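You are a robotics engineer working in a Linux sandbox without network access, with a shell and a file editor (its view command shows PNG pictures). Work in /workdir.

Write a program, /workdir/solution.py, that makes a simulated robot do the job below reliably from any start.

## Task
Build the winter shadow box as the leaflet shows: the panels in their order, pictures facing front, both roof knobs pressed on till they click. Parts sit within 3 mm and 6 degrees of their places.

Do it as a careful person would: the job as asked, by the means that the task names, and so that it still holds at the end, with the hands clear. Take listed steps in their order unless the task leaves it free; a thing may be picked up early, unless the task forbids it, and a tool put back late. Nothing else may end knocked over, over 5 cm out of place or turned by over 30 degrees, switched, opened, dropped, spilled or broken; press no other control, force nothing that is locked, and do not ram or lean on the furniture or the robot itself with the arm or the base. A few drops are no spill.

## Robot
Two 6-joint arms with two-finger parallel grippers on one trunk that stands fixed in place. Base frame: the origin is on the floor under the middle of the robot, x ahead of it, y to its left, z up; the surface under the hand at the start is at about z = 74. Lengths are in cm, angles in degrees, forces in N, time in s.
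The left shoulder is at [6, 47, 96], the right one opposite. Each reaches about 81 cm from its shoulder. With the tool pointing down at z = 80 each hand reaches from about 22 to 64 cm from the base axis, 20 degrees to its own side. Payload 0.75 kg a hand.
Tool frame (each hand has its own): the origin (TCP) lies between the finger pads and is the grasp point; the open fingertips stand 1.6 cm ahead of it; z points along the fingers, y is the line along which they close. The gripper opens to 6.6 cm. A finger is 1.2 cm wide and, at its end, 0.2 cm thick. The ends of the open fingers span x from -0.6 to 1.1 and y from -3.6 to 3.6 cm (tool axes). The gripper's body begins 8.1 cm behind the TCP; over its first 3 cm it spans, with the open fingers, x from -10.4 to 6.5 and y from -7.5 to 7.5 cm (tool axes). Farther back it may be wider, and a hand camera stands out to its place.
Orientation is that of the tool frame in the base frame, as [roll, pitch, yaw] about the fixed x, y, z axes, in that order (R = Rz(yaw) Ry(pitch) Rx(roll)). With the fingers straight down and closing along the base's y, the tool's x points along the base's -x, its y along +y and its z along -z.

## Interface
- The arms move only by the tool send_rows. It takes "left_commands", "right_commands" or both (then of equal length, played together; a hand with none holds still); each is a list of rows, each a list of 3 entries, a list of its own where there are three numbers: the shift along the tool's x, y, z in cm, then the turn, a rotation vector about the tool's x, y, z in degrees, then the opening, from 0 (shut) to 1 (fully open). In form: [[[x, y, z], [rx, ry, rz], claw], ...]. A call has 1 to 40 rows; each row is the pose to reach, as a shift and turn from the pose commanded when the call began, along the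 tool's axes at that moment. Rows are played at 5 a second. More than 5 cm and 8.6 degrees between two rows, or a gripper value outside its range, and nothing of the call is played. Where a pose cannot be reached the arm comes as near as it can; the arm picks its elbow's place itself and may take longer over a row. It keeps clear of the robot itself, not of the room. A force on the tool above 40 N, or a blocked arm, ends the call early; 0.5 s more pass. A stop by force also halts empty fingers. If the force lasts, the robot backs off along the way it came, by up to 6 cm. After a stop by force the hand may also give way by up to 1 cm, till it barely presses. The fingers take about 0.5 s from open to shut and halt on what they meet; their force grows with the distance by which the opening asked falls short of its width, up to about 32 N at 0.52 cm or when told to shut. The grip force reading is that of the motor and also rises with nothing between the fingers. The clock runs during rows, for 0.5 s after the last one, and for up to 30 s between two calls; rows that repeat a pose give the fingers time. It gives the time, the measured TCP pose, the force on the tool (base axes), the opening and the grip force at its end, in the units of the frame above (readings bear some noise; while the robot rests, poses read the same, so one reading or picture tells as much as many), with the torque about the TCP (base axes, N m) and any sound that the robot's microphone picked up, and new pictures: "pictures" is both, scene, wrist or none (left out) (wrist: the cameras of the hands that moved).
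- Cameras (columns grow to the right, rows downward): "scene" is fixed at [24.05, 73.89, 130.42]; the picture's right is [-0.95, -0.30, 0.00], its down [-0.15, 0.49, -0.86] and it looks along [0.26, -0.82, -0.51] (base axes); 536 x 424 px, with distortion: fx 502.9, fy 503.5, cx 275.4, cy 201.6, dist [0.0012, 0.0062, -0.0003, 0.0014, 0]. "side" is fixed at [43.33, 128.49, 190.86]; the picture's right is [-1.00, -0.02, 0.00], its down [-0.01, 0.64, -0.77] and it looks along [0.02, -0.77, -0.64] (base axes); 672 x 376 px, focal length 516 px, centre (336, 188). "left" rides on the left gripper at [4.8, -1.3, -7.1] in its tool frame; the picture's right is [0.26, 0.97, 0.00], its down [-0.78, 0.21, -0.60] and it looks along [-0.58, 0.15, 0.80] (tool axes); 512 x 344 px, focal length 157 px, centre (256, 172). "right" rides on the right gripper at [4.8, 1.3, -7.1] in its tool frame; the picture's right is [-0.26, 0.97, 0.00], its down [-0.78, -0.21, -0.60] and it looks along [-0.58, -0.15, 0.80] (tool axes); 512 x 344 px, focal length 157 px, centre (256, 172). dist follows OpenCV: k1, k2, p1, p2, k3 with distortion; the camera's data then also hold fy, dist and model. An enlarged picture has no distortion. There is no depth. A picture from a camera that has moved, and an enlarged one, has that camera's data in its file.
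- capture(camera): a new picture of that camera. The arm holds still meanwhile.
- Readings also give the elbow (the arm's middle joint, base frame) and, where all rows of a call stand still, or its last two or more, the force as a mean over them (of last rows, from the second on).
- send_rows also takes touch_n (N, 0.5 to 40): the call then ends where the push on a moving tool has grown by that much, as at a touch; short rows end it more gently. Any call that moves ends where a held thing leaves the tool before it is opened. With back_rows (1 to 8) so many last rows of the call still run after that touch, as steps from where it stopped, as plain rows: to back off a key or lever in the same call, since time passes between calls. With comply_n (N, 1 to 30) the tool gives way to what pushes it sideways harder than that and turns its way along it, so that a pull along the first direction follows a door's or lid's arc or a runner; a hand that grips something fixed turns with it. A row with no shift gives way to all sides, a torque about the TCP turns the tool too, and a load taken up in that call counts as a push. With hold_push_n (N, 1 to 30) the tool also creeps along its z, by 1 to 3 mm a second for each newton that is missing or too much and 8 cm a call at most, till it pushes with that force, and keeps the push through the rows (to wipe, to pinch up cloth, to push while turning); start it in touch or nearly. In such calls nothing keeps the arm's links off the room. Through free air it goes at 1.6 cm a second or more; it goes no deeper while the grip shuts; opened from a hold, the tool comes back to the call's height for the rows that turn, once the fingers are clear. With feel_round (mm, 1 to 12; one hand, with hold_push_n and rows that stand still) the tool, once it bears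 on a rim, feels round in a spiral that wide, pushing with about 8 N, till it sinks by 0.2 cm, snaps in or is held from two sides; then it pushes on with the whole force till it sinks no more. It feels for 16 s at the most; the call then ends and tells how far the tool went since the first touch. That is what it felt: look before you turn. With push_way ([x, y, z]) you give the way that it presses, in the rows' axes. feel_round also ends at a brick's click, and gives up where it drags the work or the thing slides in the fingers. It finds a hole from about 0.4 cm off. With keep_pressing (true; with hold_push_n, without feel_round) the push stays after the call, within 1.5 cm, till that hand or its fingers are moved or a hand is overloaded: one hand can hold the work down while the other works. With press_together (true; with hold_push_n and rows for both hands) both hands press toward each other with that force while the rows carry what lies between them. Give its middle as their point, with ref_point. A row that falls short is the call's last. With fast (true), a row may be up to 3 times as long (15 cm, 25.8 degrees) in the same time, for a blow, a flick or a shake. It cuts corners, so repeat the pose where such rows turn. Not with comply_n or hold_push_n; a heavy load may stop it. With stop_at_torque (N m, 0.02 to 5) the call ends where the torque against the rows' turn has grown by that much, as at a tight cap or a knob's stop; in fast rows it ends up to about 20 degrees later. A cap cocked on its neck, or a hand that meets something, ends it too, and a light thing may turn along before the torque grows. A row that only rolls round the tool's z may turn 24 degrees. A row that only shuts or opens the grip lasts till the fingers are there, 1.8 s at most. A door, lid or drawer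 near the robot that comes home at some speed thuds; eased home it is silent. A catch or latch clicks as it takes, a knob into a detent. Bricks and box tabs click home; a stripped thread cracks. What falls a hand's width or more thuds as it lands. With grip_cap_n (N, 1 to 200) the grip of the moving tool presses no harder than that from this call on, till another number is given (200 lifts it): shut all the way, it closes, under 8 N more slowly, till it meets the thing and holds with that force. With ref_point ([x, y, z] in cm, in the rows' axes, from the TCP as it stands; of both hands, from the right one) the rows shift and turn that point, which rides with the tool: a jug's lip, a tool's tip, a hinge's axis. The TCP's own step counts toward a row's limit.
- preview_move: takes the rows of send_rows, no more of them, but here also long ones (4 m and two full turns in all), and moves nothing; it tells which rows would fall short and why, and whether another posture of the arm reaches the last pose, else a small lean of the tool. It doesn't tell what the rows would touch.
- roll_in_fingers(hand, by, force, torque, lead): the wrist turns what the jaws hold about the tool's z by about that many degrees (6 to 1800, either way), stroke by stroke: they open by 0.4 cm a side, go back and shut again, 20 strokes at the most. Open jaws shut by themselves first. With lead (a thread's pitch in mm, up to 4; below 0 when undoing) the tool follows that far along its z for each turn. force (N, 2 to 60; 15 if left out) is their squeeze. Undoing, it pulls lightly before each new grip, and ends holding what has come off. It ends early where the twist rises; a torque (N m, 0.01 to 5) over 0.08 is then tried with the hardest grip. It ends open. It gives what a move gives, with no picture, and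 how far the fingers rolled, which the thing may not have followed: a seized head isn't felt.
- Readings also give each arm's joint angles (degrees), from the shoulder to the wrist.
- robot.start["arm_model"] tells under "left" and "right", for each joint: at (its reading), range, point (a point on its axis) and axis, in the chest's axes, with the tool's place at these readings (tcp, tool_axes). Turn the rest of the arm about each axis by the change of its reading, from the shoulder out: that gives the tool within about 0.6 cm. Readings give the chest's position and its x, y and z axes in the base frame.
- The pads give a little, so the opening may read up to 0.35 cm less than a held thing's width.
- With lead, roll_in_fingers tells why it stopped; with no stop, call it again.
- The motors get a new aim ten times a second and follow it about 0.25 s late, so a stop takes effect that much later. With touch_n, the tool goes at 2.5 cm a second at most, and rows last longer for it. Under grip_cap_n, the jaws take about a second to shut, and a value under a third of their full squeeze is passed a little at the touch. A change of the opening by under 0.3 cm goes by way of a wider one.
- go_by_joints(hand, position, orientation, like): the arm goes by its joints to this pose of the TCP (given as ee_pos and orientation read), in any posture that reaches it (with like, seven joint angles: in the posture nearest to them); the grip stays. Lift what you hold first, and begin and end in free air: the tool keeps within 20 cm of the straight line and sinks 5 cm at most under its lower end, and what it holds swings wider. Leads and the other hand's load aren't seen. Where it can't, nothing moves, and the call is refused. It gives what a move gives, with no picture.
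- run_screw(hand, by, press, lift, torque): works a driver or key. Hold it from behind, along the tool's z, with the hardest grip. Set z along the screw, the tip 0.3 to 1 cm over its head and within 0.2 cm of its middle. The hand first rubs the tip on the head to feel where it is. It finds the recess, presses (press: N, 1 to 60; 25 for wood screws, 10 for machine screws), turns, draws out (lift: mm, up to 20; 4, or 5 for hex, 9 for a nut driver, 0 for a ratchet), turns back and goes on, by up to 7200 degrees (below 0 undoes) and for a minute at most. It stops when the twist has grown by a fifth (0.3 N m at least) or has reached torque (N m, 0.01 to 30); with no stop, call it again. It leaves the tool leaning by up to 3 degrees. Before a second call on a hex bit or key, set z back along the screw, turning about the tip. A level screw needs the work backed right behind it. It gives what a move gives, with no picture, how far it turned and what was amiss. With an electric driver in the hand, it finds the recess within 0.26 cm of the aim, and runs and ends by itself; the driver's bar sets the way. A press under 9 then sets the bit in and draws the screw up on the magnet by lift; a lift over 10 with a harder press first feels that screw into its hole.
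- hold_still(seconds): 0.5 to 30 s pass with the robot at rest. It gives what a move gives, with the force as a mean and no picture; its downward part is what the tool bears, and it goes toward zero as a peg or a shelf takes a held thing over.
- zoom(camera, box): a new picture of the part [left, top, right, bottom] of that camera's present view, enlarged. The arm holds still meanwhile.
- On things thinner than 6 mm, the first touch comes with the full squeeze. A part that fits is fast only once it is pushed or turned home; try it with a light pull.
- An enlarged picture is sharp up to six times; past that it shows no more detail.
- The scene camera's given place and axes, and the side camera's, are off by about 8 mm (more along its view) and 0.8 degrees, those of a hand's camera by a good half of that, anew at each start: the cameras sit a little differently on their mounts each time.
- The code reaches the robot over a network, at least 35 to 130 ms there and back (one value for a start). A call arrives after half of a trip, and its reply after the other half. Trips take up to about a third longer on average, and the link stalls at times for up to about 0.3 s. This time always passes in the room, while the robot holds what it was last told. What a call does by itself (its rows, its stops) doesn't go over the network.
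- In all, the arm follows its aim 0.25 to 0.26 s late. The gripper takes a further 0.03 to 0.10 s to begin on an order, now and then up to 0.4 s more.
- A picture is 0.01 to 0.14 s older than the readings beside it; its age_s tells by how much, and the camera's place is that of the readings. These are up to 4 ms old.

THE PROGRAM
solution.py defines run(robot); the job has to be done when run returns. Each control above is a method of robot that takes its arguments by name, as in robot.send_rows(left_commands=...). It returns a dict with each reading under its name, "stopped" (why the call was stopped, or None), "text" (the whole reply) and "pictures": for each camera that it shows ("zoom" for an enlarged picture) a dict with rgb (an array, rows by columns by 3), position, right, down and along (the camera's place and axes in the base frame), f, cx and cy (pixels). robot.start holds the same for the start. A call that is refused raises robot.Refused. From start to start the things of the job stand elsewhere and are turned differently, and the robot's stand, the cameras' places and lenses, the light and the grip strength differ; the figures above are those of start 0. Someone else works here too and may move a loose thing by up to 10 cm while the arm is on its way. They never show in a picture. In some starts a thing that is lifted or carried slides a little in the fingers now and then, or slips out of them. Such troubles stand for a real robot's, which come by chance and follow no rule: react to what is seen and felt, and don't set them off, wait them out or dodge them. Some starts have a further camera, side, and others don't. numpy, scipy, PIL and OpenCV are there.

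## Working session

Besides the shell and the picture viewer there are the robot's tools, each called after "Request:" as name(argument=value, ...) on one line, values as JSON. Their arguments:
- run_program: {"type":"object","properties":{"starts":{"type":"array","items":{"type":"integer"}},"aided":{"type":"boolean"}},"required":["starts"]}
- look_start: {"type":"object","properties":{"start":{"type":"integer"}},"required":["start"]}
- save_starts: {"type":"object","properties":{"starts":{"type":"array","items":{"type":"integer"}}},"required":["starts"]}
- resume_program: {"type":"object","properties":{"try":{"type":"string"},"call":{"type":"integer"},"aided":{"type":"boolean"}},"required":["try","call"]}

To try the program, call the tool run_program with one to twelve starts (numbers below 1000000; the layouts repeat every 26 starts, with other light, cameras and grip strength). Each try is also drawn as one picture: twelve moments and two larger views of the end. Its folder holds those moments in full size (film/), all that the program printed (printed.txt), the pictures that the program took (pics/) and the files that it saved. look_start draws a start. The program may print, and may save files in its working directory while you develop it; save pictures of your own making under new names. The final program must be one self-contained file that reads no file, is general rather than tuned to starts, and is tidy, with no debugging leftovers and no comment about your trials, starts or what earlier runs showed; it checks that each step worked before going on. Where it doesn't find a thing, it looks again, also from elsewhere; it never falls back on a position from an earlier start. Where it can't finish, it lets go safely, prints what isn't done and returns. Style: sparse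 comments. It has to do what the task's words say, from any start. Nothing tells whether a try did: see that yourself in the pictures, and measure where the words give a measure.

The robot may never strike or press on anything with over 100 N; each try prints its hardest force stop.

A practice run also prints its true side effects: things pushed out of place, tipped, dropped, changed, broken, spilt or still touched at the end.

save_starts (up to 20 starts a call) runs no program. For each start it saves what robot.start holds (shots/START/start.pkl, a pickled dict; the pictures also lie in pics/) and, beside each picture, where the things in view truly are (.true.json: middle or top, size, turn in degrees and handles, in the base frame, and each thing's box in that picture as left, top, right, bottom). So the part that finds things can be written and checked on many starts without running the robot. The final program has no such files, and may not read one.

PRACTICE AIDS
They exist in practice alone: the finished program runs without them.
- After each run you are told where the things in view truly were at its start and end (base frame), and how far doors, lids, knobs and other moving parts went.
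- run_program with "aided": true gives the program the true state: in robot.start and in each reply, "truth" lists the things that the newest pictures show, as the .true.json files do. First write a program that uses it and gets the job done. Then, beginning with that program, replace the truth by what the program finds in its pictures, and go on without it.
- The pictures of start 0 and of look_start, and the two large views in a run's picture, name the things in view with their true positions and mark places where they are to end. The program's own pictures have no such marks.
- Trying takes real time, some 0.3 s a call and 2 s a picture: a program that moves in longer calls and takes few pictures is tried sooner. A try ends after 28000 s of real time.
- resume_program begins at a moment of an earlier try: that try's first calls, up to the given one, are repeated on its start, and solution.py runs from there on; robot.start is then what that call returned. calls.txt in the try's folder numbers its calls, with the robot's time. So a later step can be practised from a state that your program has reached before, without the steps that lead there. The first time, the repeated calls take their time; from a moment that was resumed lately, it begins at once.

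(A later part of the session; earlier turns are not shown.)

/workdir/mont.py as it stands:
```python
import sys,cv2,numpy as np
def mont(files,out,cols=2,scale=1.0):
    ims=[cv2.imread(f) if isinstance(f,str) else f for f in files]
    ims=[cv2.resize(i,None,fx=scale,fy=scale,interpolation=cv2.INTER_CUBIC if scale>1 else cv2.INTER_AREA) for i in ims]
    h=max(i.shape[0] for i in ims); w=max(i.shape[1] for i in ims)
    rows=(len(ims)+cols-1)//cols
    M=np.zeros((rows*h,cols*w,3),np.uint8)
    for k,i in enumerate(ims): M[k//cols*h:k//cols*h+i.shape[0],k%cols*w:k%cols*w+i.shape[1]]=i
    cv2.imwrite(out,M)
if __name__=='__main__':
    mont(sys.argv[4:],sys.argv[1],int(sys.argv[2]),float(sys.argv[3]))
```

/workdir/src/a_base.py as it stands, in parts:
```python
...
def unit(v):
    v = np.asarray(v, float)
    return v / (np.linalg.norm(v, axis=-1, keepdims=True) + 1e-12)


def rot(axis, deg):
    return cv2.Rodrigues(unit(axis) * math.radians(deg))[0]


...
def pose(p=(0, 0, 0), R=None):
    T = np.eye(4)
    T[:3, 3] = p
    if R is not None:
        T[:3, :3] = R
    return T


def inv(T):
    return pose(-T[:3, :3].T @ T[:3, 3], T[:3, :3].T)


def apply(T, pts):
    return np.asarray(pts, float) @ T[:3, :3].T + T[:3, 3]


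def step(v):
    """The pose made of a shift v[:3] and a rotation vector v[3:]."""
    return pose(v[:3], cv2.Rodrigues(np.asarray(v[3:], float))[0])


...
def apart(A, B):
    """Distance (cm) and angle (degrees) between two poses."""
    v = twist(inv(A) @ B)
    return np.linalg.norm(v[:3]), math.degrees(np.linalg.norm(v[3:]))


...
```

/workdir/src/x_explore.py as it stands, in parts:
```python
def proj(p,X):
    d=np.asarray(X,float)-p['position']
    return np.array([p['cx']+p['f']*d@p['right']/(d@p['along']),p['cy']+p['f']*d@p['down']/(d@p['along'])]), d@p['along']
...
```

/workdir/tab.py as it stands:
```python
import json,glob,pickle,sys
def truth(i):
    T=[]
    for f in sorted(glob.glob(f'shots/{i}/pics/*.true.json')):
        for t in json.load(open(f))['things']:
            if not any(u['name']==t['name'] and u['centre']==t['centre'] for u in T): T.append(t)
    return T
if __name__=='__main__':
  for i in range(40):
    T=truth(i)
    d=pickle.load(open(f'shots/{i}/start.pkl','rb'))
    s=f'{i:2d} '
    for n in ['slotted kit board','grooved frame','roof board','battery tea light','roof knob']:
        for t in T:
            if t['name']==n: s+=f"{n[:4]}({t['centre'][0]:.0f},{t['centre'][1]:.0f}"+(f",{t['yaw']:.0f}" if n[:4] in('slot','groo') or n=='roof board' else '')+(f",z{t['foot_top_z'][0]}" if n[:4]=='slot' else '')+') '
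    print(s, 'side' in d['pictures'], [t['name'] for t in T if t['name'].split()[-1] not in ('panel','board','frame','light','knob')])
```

View /workdir/v/a.png

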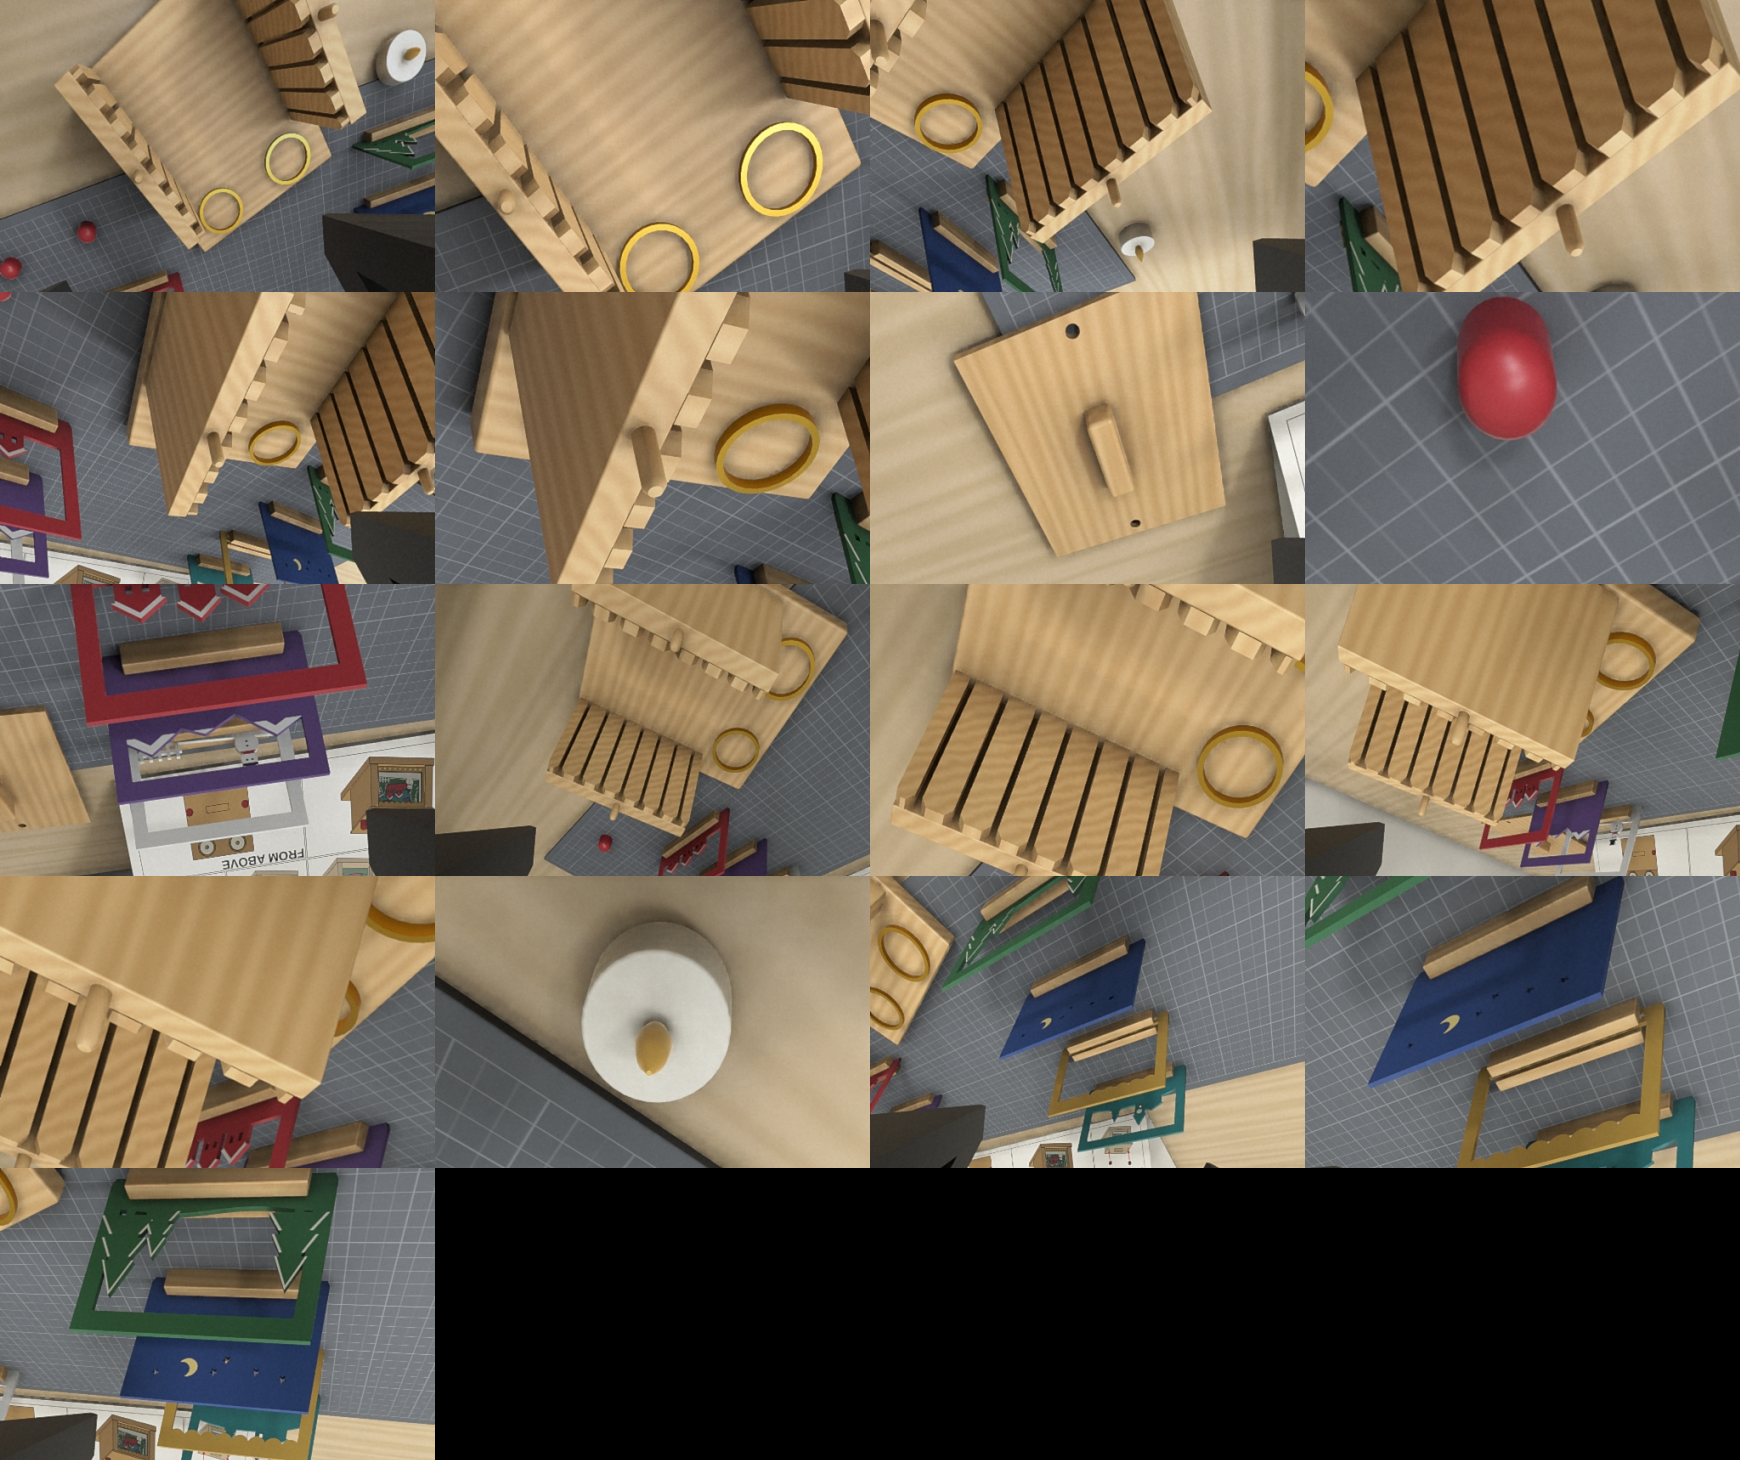

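```bash
cd /workdir; cat > src/b_shapes.py <<'E'


# ---------------------------------------------------------------- shapes (cm)

STEP, OUTLINE, GAP, LINE = range(4)


class Shape:
    """A thing's edges, to be matched in pictures, and its convex solids."""

    def __init__(self):
        self.edges, self.solids, self.corners = [], [], []

    def edge(self, a, b, n1, n2, paint, kind=STEP, out=None):
        out = np.add(n1, n2) if out is None else out
        self.edges.append(np.r_[a, b, n1, n2, out, PAINTS.index(paint), kind])

    def solid(self, lo, hi):
        self.hull([(x, y, z) for x in (lo[0], hi[0]) for y in (lo[1], hi[1]) for z in (lo[2], hi[2])])

    def hull(self, pts):
        """A solid from eight corners, ordered as those of a box."""
        pts, planes = np.array(pts, float), []
        for i, j, k in ((0, 1, 2), (4, 5, 6), (0, 1, 4), (2, 3, 6), (0, 2, 4), (1, 3, 5)):
            n = unit(np.cross(pts[j] - pts[i], pts[k] - pts[i]))
            n *= np.sign(n @ (pts[i] - pts.mean(0)))
            planes.append(np.r_[n, -(pts @ n).max()])
        self.solids.append(planes)
        self.corners.append(pts)

    def box(self, lo, hi, paint, radius=0.0, foot=True):
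        lo, hi, E = np.minimum(lo, hi), np.maximum(lo, hi), np.eye(3)
        self.solid(lo + 0.3 * radius, hi - 0.3 * radius)
        mid, half = (lo + hi) / 2, (hi - lo) / 2 - radius
        turns = np.radians(np.linspace(0, 90, 4 if radius else 2))
        for i, j, k in ((0, 1, 2), (1, 2, 0), (2, 0, 1)):
            for u in (E[j], -E[j]):
                for v in (E[k], -E[k]):
                    if not foot and (u + v)[2] < 0:
                        continue
                    fan = [u * math.cos(t) + v * math.sin(t) for t in turns]
                    for n1, n2 in zip(fan, fan[1:]):
                        c = mid + half * (u + v) + radius * unit(n1 + n2)
                        self.edge(c - half * E[i], c + half * E[i], n1, n2, paint, OUTLINE if radius else STEP)

    def lathe(self, x, y, profile, paint, n=32):
        """An upright round body from its (radius, height) profile, foot first."""
        def at(a, r, z):
            return np.array([x + r * math.cos(a), y + r * math.sin(a), z])

        d = np.diff(profile, axis=0)
        slopes = [(0, -1)] + [tuple(unit((dz, -dr))) for dr, dz in d] + [(0, 1)]
        h = math.pi / n
        for a in np.arange(n) * 2 * h:
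            for i, (r, z) in enumerate(profile):
                n1, n2 = (at(a, *s) - (x, y, 0) for s in slopes[i:i + 2])
                self.edge(at(a - h, r, z), at(a + h, r, z), n1, n2, paint, OUTLINE)
                if i + 1 < len(profile):
                    n1, n2 = (at(a + s, *slopes[i + 1]) - (x, y, 0) for s in (-h, h))
                    self.edge(at(a, r, z), at(a, *profile[i + 1]), n1, n2, paint, OUTLINE)

    def circle(self, x, y, z, r, paint, kind, inward=False, n=32):
        for a in np.arange(n) * 2 * math.pi / n:
            u, t = np.array([math.cos(a), math.sin(a), 0]), np.array([-math.sin(a), math.cos(a), 0])
            c, out = np.array([x, y, z]) + r * u, -u if inward else u
            e = t * r * math.pi / n
            self.edge(c - e, c + e, Z, Z if kind == GAP else out, paint, kind, out)

    def done(self):
        self.edges = np.array(self.edges).reshape(-1, 17)
        self.solids, self.corners = np.array(self.solids), np.array(self.corners)
        return self


def domed(r, z0, z1, rim):
    t = np.radians(np.linspace(0, 90, 5))
    return [(r, z0)] + list(zip(r - rim + rim * np.cos(t), z1 - rim + rim * np.sin(t)))
E
cat > geo.py <<'E'
PAINTS=['wood','brass','mat','grid','panel','red','white','flame']
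G=dict(hb=1.5,rb=0.2,wo=7.7,wi=6.5,yb=3.8,yf=-9.2,H=11.7,px=7.15,py=-2.7,rx=4,ry=6.55,ri=5.9,gw=0.22,gp=1.8,g0=-2.7,ch=0.4,cw=0.35,pr=0.3,ph=13.5,ro=2.3,rin=2.05,rh=1.9,bx=8,by=9.2,re=0.0,
 mx=38.5,my=15,rl=5,rg=0.22,rw=0.9,rz=1.6,rr=0.1,sx=17.2,sy=4,gx=0,gy=0,
 ft=0.5,hx=3,hy=0.8,hr=0.3,ho=0.4,hp=7.15,hpy=0,fx=8,fy=6.6,hz=2.3,
 lr=1.85,lh=1.7,lrim=0.1,kr=0.9,kh=2.0,krim=0.7,pw=6.4,pt=0.15,pz=10,pc=0.4)
def frame_shape(g):
    s=Shape(); H=g['H']; hb=g['hb']
    s.box((-g['bx'],-g['by'],0),(g['bx'],g['by'],hb),'wood',g['rb'])
    for k in (1,-1):
        s.box((k*g['wi'],g['yf'],hb),(k*g['wo'],g['yb'],H),'wood',foot=False)
        s.edges=[e for e in s.edges if not (abs(e[0]-k*g['wi'])<1e-6 and abs(e[3]-k*g['wi'])<1e-6)]
        x,w=k*g['ri'],k*g['wi']; n=-k*X
        s.solid((x,g['yf']+.1,hb),(w,g['yb']-.1,H-g['ch']))
        ys=g['g0']+g['gp']*np.arange(-3,4)
        for y in ys:
            for d in (1,-1):
                y0,y1=y+d*g['gw'],y+d*(g['gw']+g['cw'])
                s.edge((x,y0,hb),(x,y0,H-g['ch']),n,n,'wood',GAP,-d*Y)
                s.edge((x,y1,H),(w,y1,H),Z,unit(Z-d*Y),'wood')
                s.edge((x,y0,H-g['ch']),(x,y1,H),n,unit(Z-d*Y),'wood')
            s.edge((w,y-g['gw']-g['cw'],H),(w,y+g['gw']+g['cw'],H),Z,n,'wood')
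        for y in ys[:-1]:
            s.edge((x,y+g['gw']+g['cw'],H),(x,y+g['gp']-g['gw']-g['cw'],H),Z,n,'wood')
        for y,d in ((g['yf']+g['re'],-Y),(g['yb']-g['re'],Y)):
            s.edge((x,y,hb),(x,y,H-g['ch']),n,d,'wood')
        s.lathe(k*g['px'],g['py'],domed(g['pr'],H,g['ph'],g['pr']*.9),'wood',16)
        s.circle(k*g['rx'],g['ry'],g['rh'],g['ro'],'brass',OUTLINE)
        s.circle(k*g['rx'],g['ry'],g['rh'],g['rin'],'brass',OUTLINE,True)
    return s.done()
def board_shape(g,grid=False):
    s=Shape()
    s.box((-g['mx'],-g['my'],-.6),(g['mx'],g['my'],0),'mat')
    s.edges=[e for e in s.edges if e[2]>-.1 and e[5]>-.1 or e[2]<-.1 and e[5]<-.1]
    for e in s.edges: e[16]=OUTLINE
    for k,ys in ((-1,(-2,-1,0,1)),(1,(-1,0,1))):
        for y in ys:
            y=g['sy']+7*y
            for d in (1,-1):
                s.box((k*g['sx']-g['rl'],y+d*g['rg'],0),(k*g['sx']+g['rl'],y+d*(g['rg']+g['rw']),g['rz']),'wood',g['rr'],foot=False)
    if grid:
        for x in range(-37,38): s.edge((x+g['gx'],-13,0),(x+g['gx'],13,0),Z,Z,'grid',LINE,X)
        for y in range(-13,14): s.edge((-37,y+g['gy'],0),(37,y+g['gy'],0),Z,Z,'grid',LINE,Y)
    return s.done()
def panel_shape(g,paint='panel'):
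    s=Shape(); s.box((-g['pw'],-g['pt'],0),(g['pw'],g['pt'],g['pz']),paint)
    for e in s.edges: e[16]=OUTLINE
    return s.done()
def roof_shape(g):
    s=Shape(); s.box((-g['fx'],-g['fy'],0),(g['fx'],g['fy'],g['ft']),'wood')
    s.box((-g['hx'],-g['hy'],g['ft']),(g['hx'],g['hy'],g['hz']),'wood',g['hr'],foot=False)
    for k in (1,-1): s.circle(k*g['hp'],g['hpy'],g['ft'],g['ho'],'wood',GAP,True,16)
    return s.done()
def light_shape(g):
    s=Shape(); s.lathe(0,0,domed(g['lr'],0,g['lh'],g['lrim']),'white'); s.solid((-.1,-.1,.2),(.1,.1,.3)); return s.done()
def knob_shape(g):
    s=Shape(); s.lathe(0,0,domed(g['kr'],0,g['kh'],g['krim']),'red'); s.solid((-.1,-.1,.2),(.1,.1,.3)); return s.done()
E
cat > src/c_see.py <<'E'


# ---------------------------------------------------------------- pictures

def hidden(eye, pts, solids):
    """Which points lie behind one of the solids (planes in the points' frame), seen from eye."""
    if not len(solids) or not len(pts):
        return np.zeros(len(pts), bool)
    rays = (pts - eye).astype(np.float32)
    flat = solids.reshape(-1, 4).astype(np.float32)
    rate = (flat[:, :3] @ rays.T).reshape(-1, 6, len(pts))
    rate[rate == 0] = 1e-9
    t = -(flat[:, :3] @ eye + flat[:, 3]).astype(np.float32).reshape(-1, 6, 1) / rate
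    enter = np.where(rate < 0, t, -np.inf).max(1)
    leave = np.where(rate > 0, t, np.inf).min(1)
    return ((enter < leave) & (enter < 1) & (leave > 0)).any(0)


def planes_in(T, solids, grow=0.0):
    n = solids[..., :3] @ T[:3, :3].T
    return np.concatenate([n, (solids[..., 3] - n @ T[:3, 3] - grow)[..., None]], -1)


def outline(shape, T, view, spacing, margin=-4):
    """Points on the edges that face the camera; T is the shape's pose in the camera's frame."""
    e = shape.edges
    eye = inv(T)[:3, 3]
    to_eye = eye - (e[:, 0:3] + e[:, 3:6]) / 2
    d1, d2 = (to_eye * e[:, 6:9]).sum(1), (to_eye * e[:, 9:12]).sum(1)
    rim = (d1 > 0) != (d2 > 0)
    keep = np.where(e[:, 16] == OUTLINE, rim, (d1 > 0) | (d2 > 0))
    e, rim = e[keep], rim[keep]
    a, b = apply(T, e[:, 0:3]), apply(T, e[:, 3:6])
    pieces = np.ceil(np.linalg.norm(b - a, axis=1) / 1.5).astype(int)
    k = np.repeat(np.arange(len(e)), pieces)
    d = (b - a)[k] / pieces[k, None]
    a = a[k] + d * (np.arange(len(k)) - (np.cumsum(pieces) - pieces)[k])[:, None]
    ok = (a[:, 2] > 2) & (a[:, 2] + d[:, 2] > 2)
    a, d, k = a[ok], d[ok], k[ok]
    ua, ub = view.project(a), view.project(a + d)
    ok = view.inside((ua + ub) / 2, margin + 60)
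    a, d, k, run = a[ok], d[ok], k[ok], (ub - ua)[ok]
    length = np.linalg.norm(run, axis=1) + 1e-9
    ends = np.cumsum(length)
    s = np.arange(spacing / 2, ends[-1] if len(ends) else 0, spacing)
    i = np.searchsorted(ends, s)
    pts = a[i] + d[i] * (1 - (ends[i] - s) / length[i])[:, None]
    uv, k = view.project(pts), k[i]
    normal = run[i][:, ::-1] * (1, -1) / length[i, None]
    outward = view.project(pts + 0.01 * e[k, 12:15] @ T[:3, :3].T) - uv
    normal *= np.where((outward * normal).sum(1) < 0, -1, 1)[:, None]
    kind = np.where(rim[k] & (e[k, 16] == STEP), OUTLINE, e[k, 16])
    ok = view.inside(uv, margin)
    return {"pts": pts[ok], "uv": uv[ok], "normal": normal[ok],
            "paint": e[k, 15].astype(int)[ok], "kind": kind.astype(int)[ok]}
E
cat > dev.py <<'E'
import pickle,json,glob,sys
exec(open('src/a_base.py').read()); exec(open('src/b_shapes.py').read()); exec(open('geo.py').read()); exec(open('src/c_see.py').read())
from mont import mont
from tab import truth
def loadlog(d):
    L=pickle.load(open(d+'/log.pkl','rb'))
    for n,k,r in L:
        if isinstance(r,dict):
            for p in r['pictures'].values(): p['rgb']=cv2.imdecode(p['rgb'],1)
    return L
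def loadpic(f):
    p=json.load(open(f.replace('.png','.json'))); p['rgb']=cv2.imread(f)[...,::-1].copy(); return p
class V:
    def __init__(s,p):
        s.rgb=p['rgb']; s.img=p['rgb'].astype(np.float32); s.f=p['f']; s.c=np.array([p['cx'],p['cy']])-.5; s.size=np.array(s.rgb.shape[1::-1])
        R=np.c_[p['right'],p['down'],p['along']]; u,_,v=np.linalg.svd(R); s.T=pose(p['position'],u@v)
    def project(s,P): return s.f*P[...,:2]/P[...,2:]+s.c
    def inside(s,uv,m=0): return ((uv>-m)&(uv<s.size-1+m)).all(-1)
def samples(v,T,bodies,spacing=4,only=None):
    S=[]
    for i,(sh,B) in enumerate(bodies):
        if only is not None and i not in only: continue
        o=outline(sh,inv(T)@B,v,spacing)
        sol=np.concatenate([planes_in(inv(T)@B2,s2.solids,-.04 if j==i else 0.02) for j,(s2,B2) in enumerate(bodies)])
        h=hidden(np.zeros(3),o['pts']*0.998,sol); o['body']=np.full(len(h),i)
        S.append({k:a[~h] for k,a in o.items()})
    return {k:np.concatenate([o[k] for o in S]) for k in S[0]}
def peaks(v,S,R,sig):
    s=np.arange(-R-3,R+4); n=S['normal']; t=n[:,::-1]*(1,-1)
    C=0
    for a in (-1.5,0,1.5):
        g=(S['uv'][:,None]+n[:,None]*s[None,:,None]+a*t[:,None]).astype(np.float32)
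        C=C+cv2.remap(v.img,g[...,0],g[...,1],cv2.INTER_LINEAR,borderMode=cv2.BORDER_REPLICATE)/3
    D=ndimage.gaussian_filter1d(C,0.8,axis=1,order=1); L=ndimage.uniform_filter1d(C.mean(2),5,axis=1)+15
    g=np.linalg.norm(D,axis=2)/1.73
    g=np.where((S['kind']==GAP)[:,None],np.maximum(-D.mean(2),0),g)
    g=np.where((S['kind']==LINE)[:,None],np.maximum(-ndimage.gaussian_filter1d(C.mean(2)-L,1.2,axis=1,order=2),0)*2,g)
    a,b,c=g[:,2:-4],g[:,3:-3],g[:,4:-2]
    pk=(b>=a)&(b>c); off=s[3:-3]+np.where(pk,(a-c)/(2*(a-2*b+c)-1e-9),0)
    q=b/L[:,3:-3]; w=pk*q*q/(q*q+.02**2)
    w=w*np.exp(-off**2/2/sig**2); i=w.argmax(1); r=np.arange(len(i))
    return off[r,i],w[r,i]
def jac(v,S):
    P=S['pts']; n=S['normal']; g=np.c_[n,-(n*P[:,:2]).sum(1)/P[:,2]]*v.f/P[:,2:]
    return -np.c_[g,np.cross(P,g)]
def fitcam(v,T,bodies,sched=((30,15),(24,10),(16,7),(12,5),(8,3),(6,2),(4,1.3),(4,1),(4,1)),only=None):
    for R,sig in sched:
        S=samples(v,T,bodies,only=only)
        if len(S['uv'])<20: return T,0,0
        o,w=peaks(v,S,R,sig); J=jac(v,S)
        d=np.linalg.solve(J.T@(J*w[:,None])+np.diag([1,1,1,1e3,1e3,1e3])*sig,J.T@(w*o)); T=T@step(d)
    return T,w.mean(),len(w)
def overlay(v,S,k=2,col=(0,255,0)):
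    im=cv2.resize(v.rgb[...,::-1],None,fx=k,fy=k,interpolation=cv2.INTER_CUBIC)
    for u in S['uv']: cv2.circle(im,tuple(np.round(((u+.5)*k-.5)*8).astype(int)),8,col,-1,cv2.LINE_AA,3)
    return im
E
cat > t1.py <<'E'
exec(open('dev.py').read())
fr=frame_shape(G)
fs=[f'runs/007_start19/pics/{i:03d}_zoom.png' for i in (3,4,7,8,10,11,23,24,26,27)]+[f'runs/005_start{i}/pics/001_zoom.png' for i in (13,19,24,8)]
P0={13:(57.1,-2,81.3,-90),19:(38.8,-4.6,81.1,-71),24:(37.7,-7.5,81.1,-14),8:(38.4,-6.5,81.1,47)}
out=[];res={}
rng=np.random.default_rng(0)
for f in fs:
    v=V(loadpic(f)); p=P0[int(f.split('start')[1].split('/')[0])]
    B=pose(p[:3],rot(Z,p[3]))@pose((0,0,-6.75))
    best=None
    for t in range(40):
        T0=v.T@step(np.r_[0,0,0,rng.normal(size=3)*(.04 if v.f<1100 and '007' in f else .01)]*(t>0))
        T,q,n=fitcam(v,T0,[(fr,B)],((24,10),(16,7),(12,5),(8,3),(6,2),(4,1.3)))
        if best is None or q*min(n,300)>best[1]*min(best[2],300): best=(T,q,n)
    T,q,n=fitcam(v,best[0],[(fr,B)],((4,1.3),)*3)
    print(f[-12:],round(q,2),n,np.round(apart(T,v.T),1)); res[f]=inv(B)@T
    out.append(overlay(v,samples(v,T,[(fr,B)]),1))
pickle.dump(res,open('v/frposes.pkl','wb'))
mont(out,'v/a.png',4,.8)
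E
time python3 t1.py
```

```text
003_zoom.png 0.63 761 [1.7 3.4]
004_zoom.png 0.51 819 [1.3 2. ]
007_zoom.png 0.65 1023 [1.2 4.4]
008_zoom.png 0.59 1191 [1.3 5.1]
010_zoom.png 0.71 950 [1.5 3.9]
011_zoom.png 0.48 704 [0.5 2.5]
023_zoom.png 0.75 908 [1.5 4.7]
024_zoom.png 0.42 1028 [2.7 5.5]
026_zoom.png 0.57 889 [1.4 4.9]
027_zoom.png 0.43 860 [1.3 4.5]
001_zoom.png 0.76 897 [1.2 0.8]
001_zoom.png 0.8 1033 [2.8 2.7]
001_zoom.png 0.8 1210 [2.9 2.6]
001_zoom.png 0.81 1212 [1.4 2.7]
real	0m19.511s
user	0m19.530s
sys	0m0.104s
```

View /workdir/v/a.png

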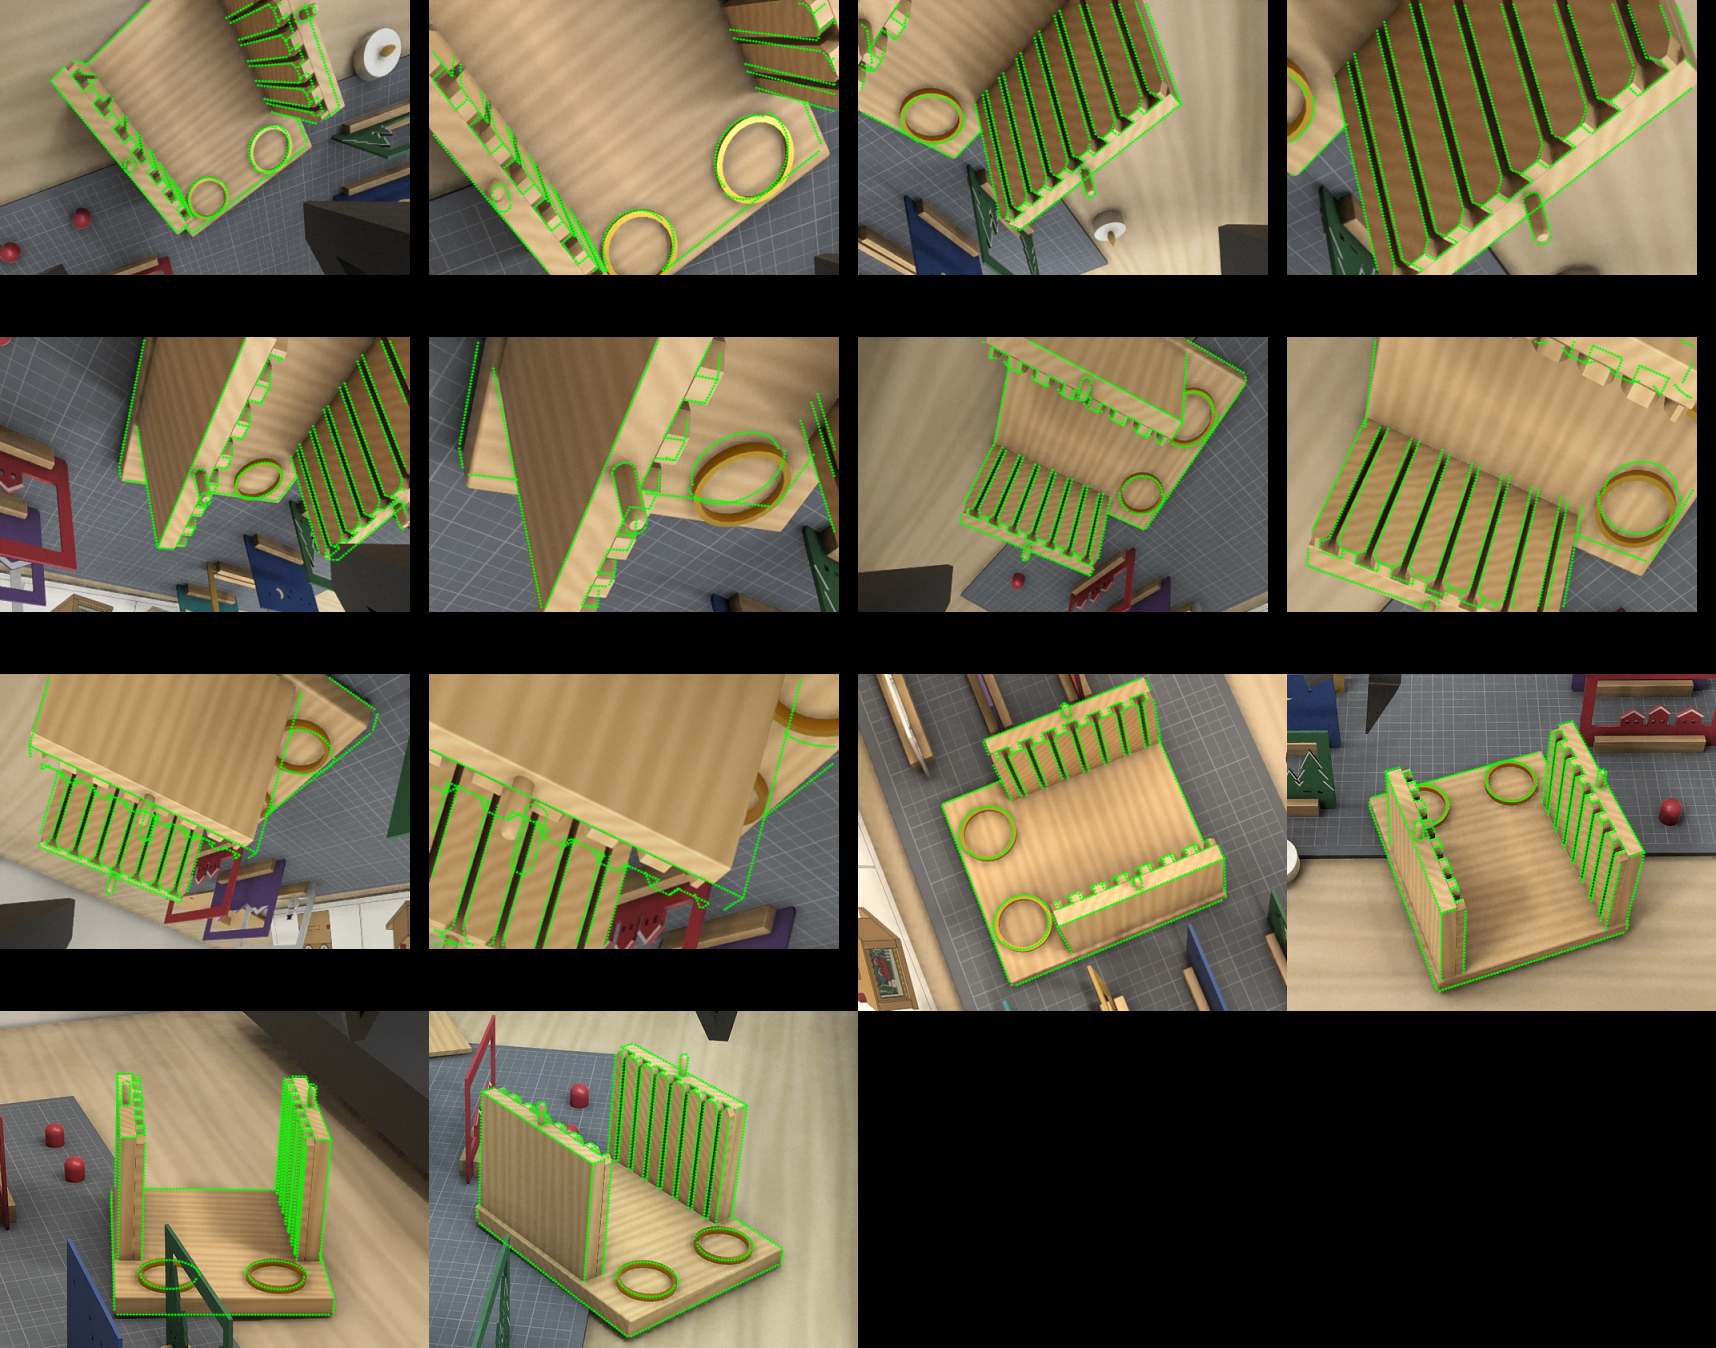

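```bash
cd /workdir; python3 - <<'E'
s=open('src/c_see.py').read()
s=s.replace('''    return {"pts": pts[ok], "uv": uv[ok], "normal": normal[ok],''','''    return {"pts": pts[ok], "uv": uv[ok], "normal": normal[ok], "edge": np.flatnonzero(keep)[k][ok],''')
open('src/c_see.py','w').write(s)
E
cat >> dev.py <<'E'
def shapefit(make,keys,groups,sched,extra=None):
    # groups: list of [T_cam_in_shape, [views], other bodies]
    for R,sig in sched:
        sh=make(G); dE=[(make({**G,k:G[k]+1e-3}).edges-sh.edges)/1e-3 for k in keys]
        n=len(keys)+6*len(groups); H=np.eye(n)*3.; b=np.zeros(n); qs=[]
        for gi,g in enumerate(groups):
            for v in g[1]:
                S=samples(v,g[0],[(sh,np.eye(4))]+(g[2] if len(g)>2 else []),3,only=[0]); o,w=peaks(v,S,R,sig); qs.append(w.mean())
                Jc=jac(v,S); e=sh.edges[S['edge']]; P=apply(g[0],S['pts']); d=e[:,3:6]-e[:,:3]; t=(((P-e[:,:3])*d).sum(1)/(d*d).sum(1))[:,None]
                J=np.zeros((len(o),n)); J[:,len(keys)+6*gi:len(keys)+6*gi+6]=Jc
                for k,D in enumerate(dE):
                    D=D[S['edge']]; J[:,k]=-((((1-t)*D[:,:3]+t*D[:,3:6])@g[0][:3,:3])*Jc[:,:3]).sum(1)
                H+=J.T@(J*w[:,None]); b+=J.T@(w*o)
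        d=np.linalg.solve(H,b)
        for k,x in zip(keys,d): G[k]+=x
        for gi,g in enumerate(groups): g[0]=g[0]@step(d[len(keys)+6*gi:][:6])
    print({k:round(float(G[k]),3) for k in keys}); print(np.round(qs,2))
E
cat > t2.py <<'E'
exec(open('dev.py').read())
res=pickle.load(open('v/frposes.pkl','rb'))
F=lambda i:f'runs/007_start19/pics/{i:03d}_zoom.png'
groups=[[res[F(a)],[V(loadpic(F(a))),V(loadpic(F(b)))]] for a,b in ((3,4),(7,8),(10,11),(23,24))]+[[res[f],[V(loadpic(f))]] for f in res if '005_' in f]
keys='hb rb wo wi yb yf H px py rx ry ri gw gp g0 ch cw pr ro rin rh re'.split()
shapefit(frame_shape,keys,groups,[(10,4)]*3+[(8,3)]*4+[(6,2)]*4+[(4,1.3)]*5+[(4,1)]*4)
fr=frame_shape(G)
mont([overlay(v,samples(v,g[0],[(fr,np.eye(4))],7),2) for g in groups[:4] for v in g[1][1:]],'v/a.png',2,.85)
E
time python3 t2.py
```

```text
{'hb': 1.854, 'rb': 0.392, 'wo': 7.684, 'wi': 6.515, 'yb': 3.775, 'yf': -8.996, 'H': 11.825, 'px': 7.102, 'py': -2.613, 'rx': 4.0, 'ry': 6.499, 'ri': 5.9, 'gw': 0.162, 'gp': 1.801, 'g0': -2.609, 'ch': 0.486, 'cw': 0.305, 'pr': 0.296, 'ro': 2.241, 'rin': 2.249, 'rh': 2.23, 're': -0.023}
[0.89 0.93 0.94 0.95 0.92 0.89 0.9  0.92 0.94 0.92 0.76 0.92]
real	0m7.137s
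user	0m10.997s
sys	0m0.076s
```

View /workdir/v/a.png

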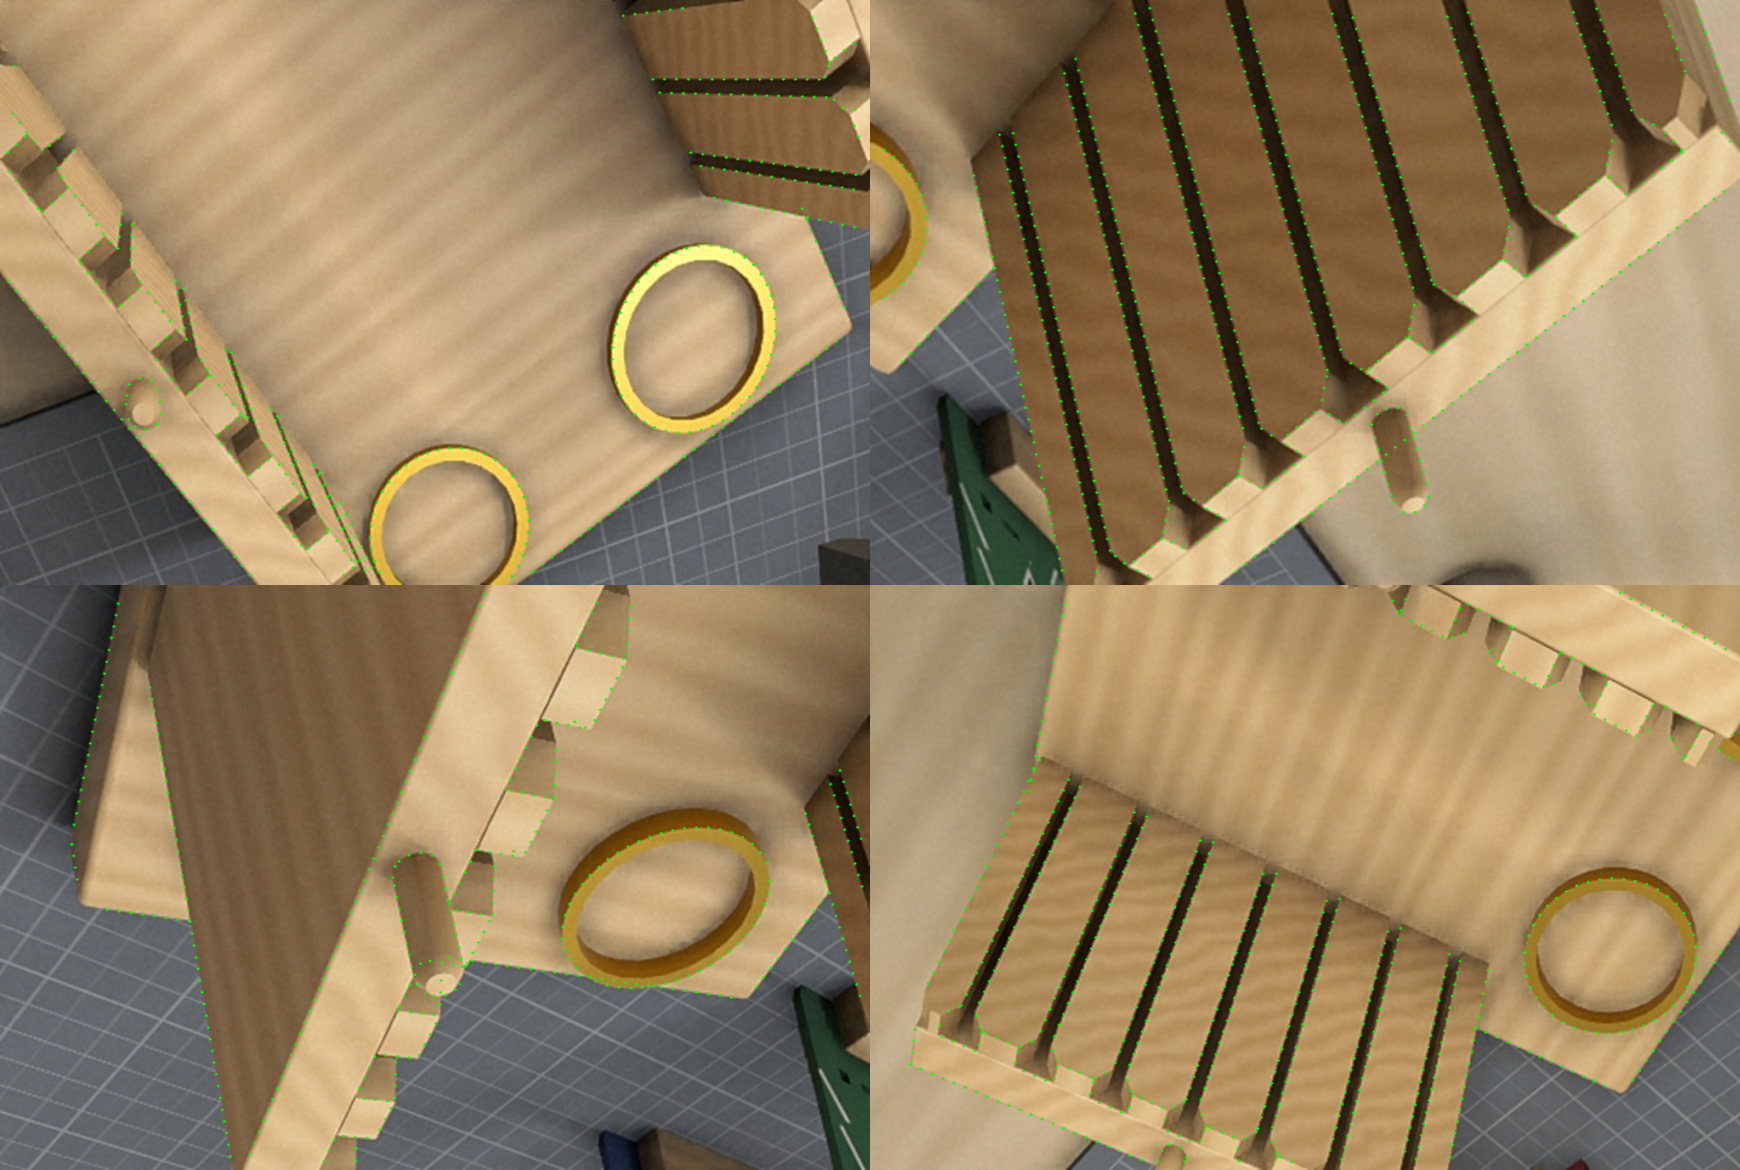

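```bash
cd /workdir; python3 - <<'E'
s=open('geo.py').read()
s=s.replace("domed(g['pr'],H,g['ph'],g['pr']*.9)","[(g['pr'],H),(g['pr'],g['ph']-g['pch']),(g['pr2'],g['ph'])]")
s=s.replace("def frame_shape","G.update({'hb':1.7,'rb':0.15,'wo':7.684,'wi':6.515,'yb':3.775,'yf':-8.996,'H':11.8,'px':7.102,'py':-2.613,'rx':4.0,'ry':6.499,'ri':5.9,'gw':0.162,'gp':1.8,'g0':-2.609,'ch':0.486,'cw':0.305,'pr':0.296,'ro':2.241,'rin':1.95,'rh':2.2,'re':0,'pch':.25,'pr2':.17,'ph':13.6})\ndef frame_shape",1)
s=s.replace("        for y,d in ((g['yf']","        s.edge((x,g['yf'],g['hb2']),(x,g['yb'],g['hb2']),n,n,'wood',STEP,-Z)\n        s.edge((k*g['wo'],g['yf'],g['hb2']),(k*g['wo'],g['yb'],g['hb2']),-n,-n,'wood',STEP,-Z)\n        for y,d in ((g['yf']").replace("'pch'","'hb2':1.8,'pch'",1)
open('geo.py','w').write(s)
s=open('t2.py').read()
s=s.replace("keys='hb rb","keys='ph pch pr2 hb2 hb rb").replace(" re'"," '").replace("shapefit(","shapefit(frame_shape,['ph'],groups,[(10,4)]*3+[(8,3)]*4+[(6,2)]*4)\nshapefit(").replace("keys,groups,[(10,4)]*3+[(8,3)]*4+","keys,groups,")
open('t2.py','w').write(s)
E
python3 t2.py
cat > t3.py <<'E'
exec(open('dev.py').read())
rng=np.random.default_rng(0)
B=pose((55.5,-2,74.6),rot(Z,-90)); bd=board_shape(G); pn=panel_shape(G)
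others=[(pn,pose((x,y,0))) for x,y in [(-17.2,-10),(-17.2,-3.2),(-17.2,4.2),(-17.2,11),(17.2,-3),(17.2,4),(17.2,10.8)]]
groups=[]
for f in [f'runs/007_start19/pics/{i:03d}_zoom.png' for i in (18,32,33,36)]+['runs/005_start13/pics/001_zoom.png','runs/005_start19/pics/005_zoom.png']:
    v=V(loadpic(f)); best=None
    for t in range(30):
        T0=inv(B)@v.T@step(np.r_[0,0,0,rng.normal(size=3)*(.04 if '007' in f else .01)]*(t>0))
        T,q,n=fitcam(v,T0,[(bd,np.eye(4))]+others,((24,10),(16,7),(12,5),(8,3),(6,2),(4,1.3)))
        if best is None or q*min(n,300)>best[1]*min(best[2],300): best=(T,q,n)
    print(f,best[1:]); groups.append([best[0],[v],others])
pickle.dump([g[0] for g in groups],open('v/bd.pkl','wb'))
mont([overlay(g[1][0],samples(g[1][0],g[0],[(bd,np.eye(4))]+others,6),1) for g in groups],'v/a.png',3,1)
E
python3 t3.py
```

```text
{'ph': 13.428}
[0.91 0.92 0.95 0.95 0.93 0.9  0.92 0.93 0.94 0.92 0.87 0.92]
{'ph': 13.282, 'pch': 0.176, 'pr2': 0.19, 'hb2': 1.565, 'hb': 1.534, 'rb': 0.114, 'wo': 7.701, 'wi': 6.53, 'yb': 3.8, 'yf': -9.025, 'H': 11.675, 'px': 7.117, 'py': -2.616, 'rx': 4.008, 'ry': 6.512, 'ri': 5.913, 'gw': 0.162, 'gp': 1.805, 'g0': -2.613, 'ch': 0.485, 'cw': 0.306, 'pr': 0.297, 'ro': 2.249, 'rin': 1.932, 'rh': 2.066}
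[0.86 0.9  0.93 0.94 0.92 0.88 0.89 0.91 0.93 0.9  0.77 0.92]
runs/007_start19/pics/018_zoom.png (np.float64(0.6742261116350836), 406)
runs/007_start19/pics/032_zoom.png (np.float64(0.6978046942358732), 614)
runs/007_start19/pics/033_zoom.png (np.float64(0.6173674386154328), 420)
runs/007_start19/pics/036_zoom.png (np.float64(0.594029442438982), 545)
runs/005_start13/pics/001_zoom.png (np.float64(0.7507611598537983), 519)
runs/005_start19/pics/005_zoom.png (np.float64(0.6767213221498012), 466)
```

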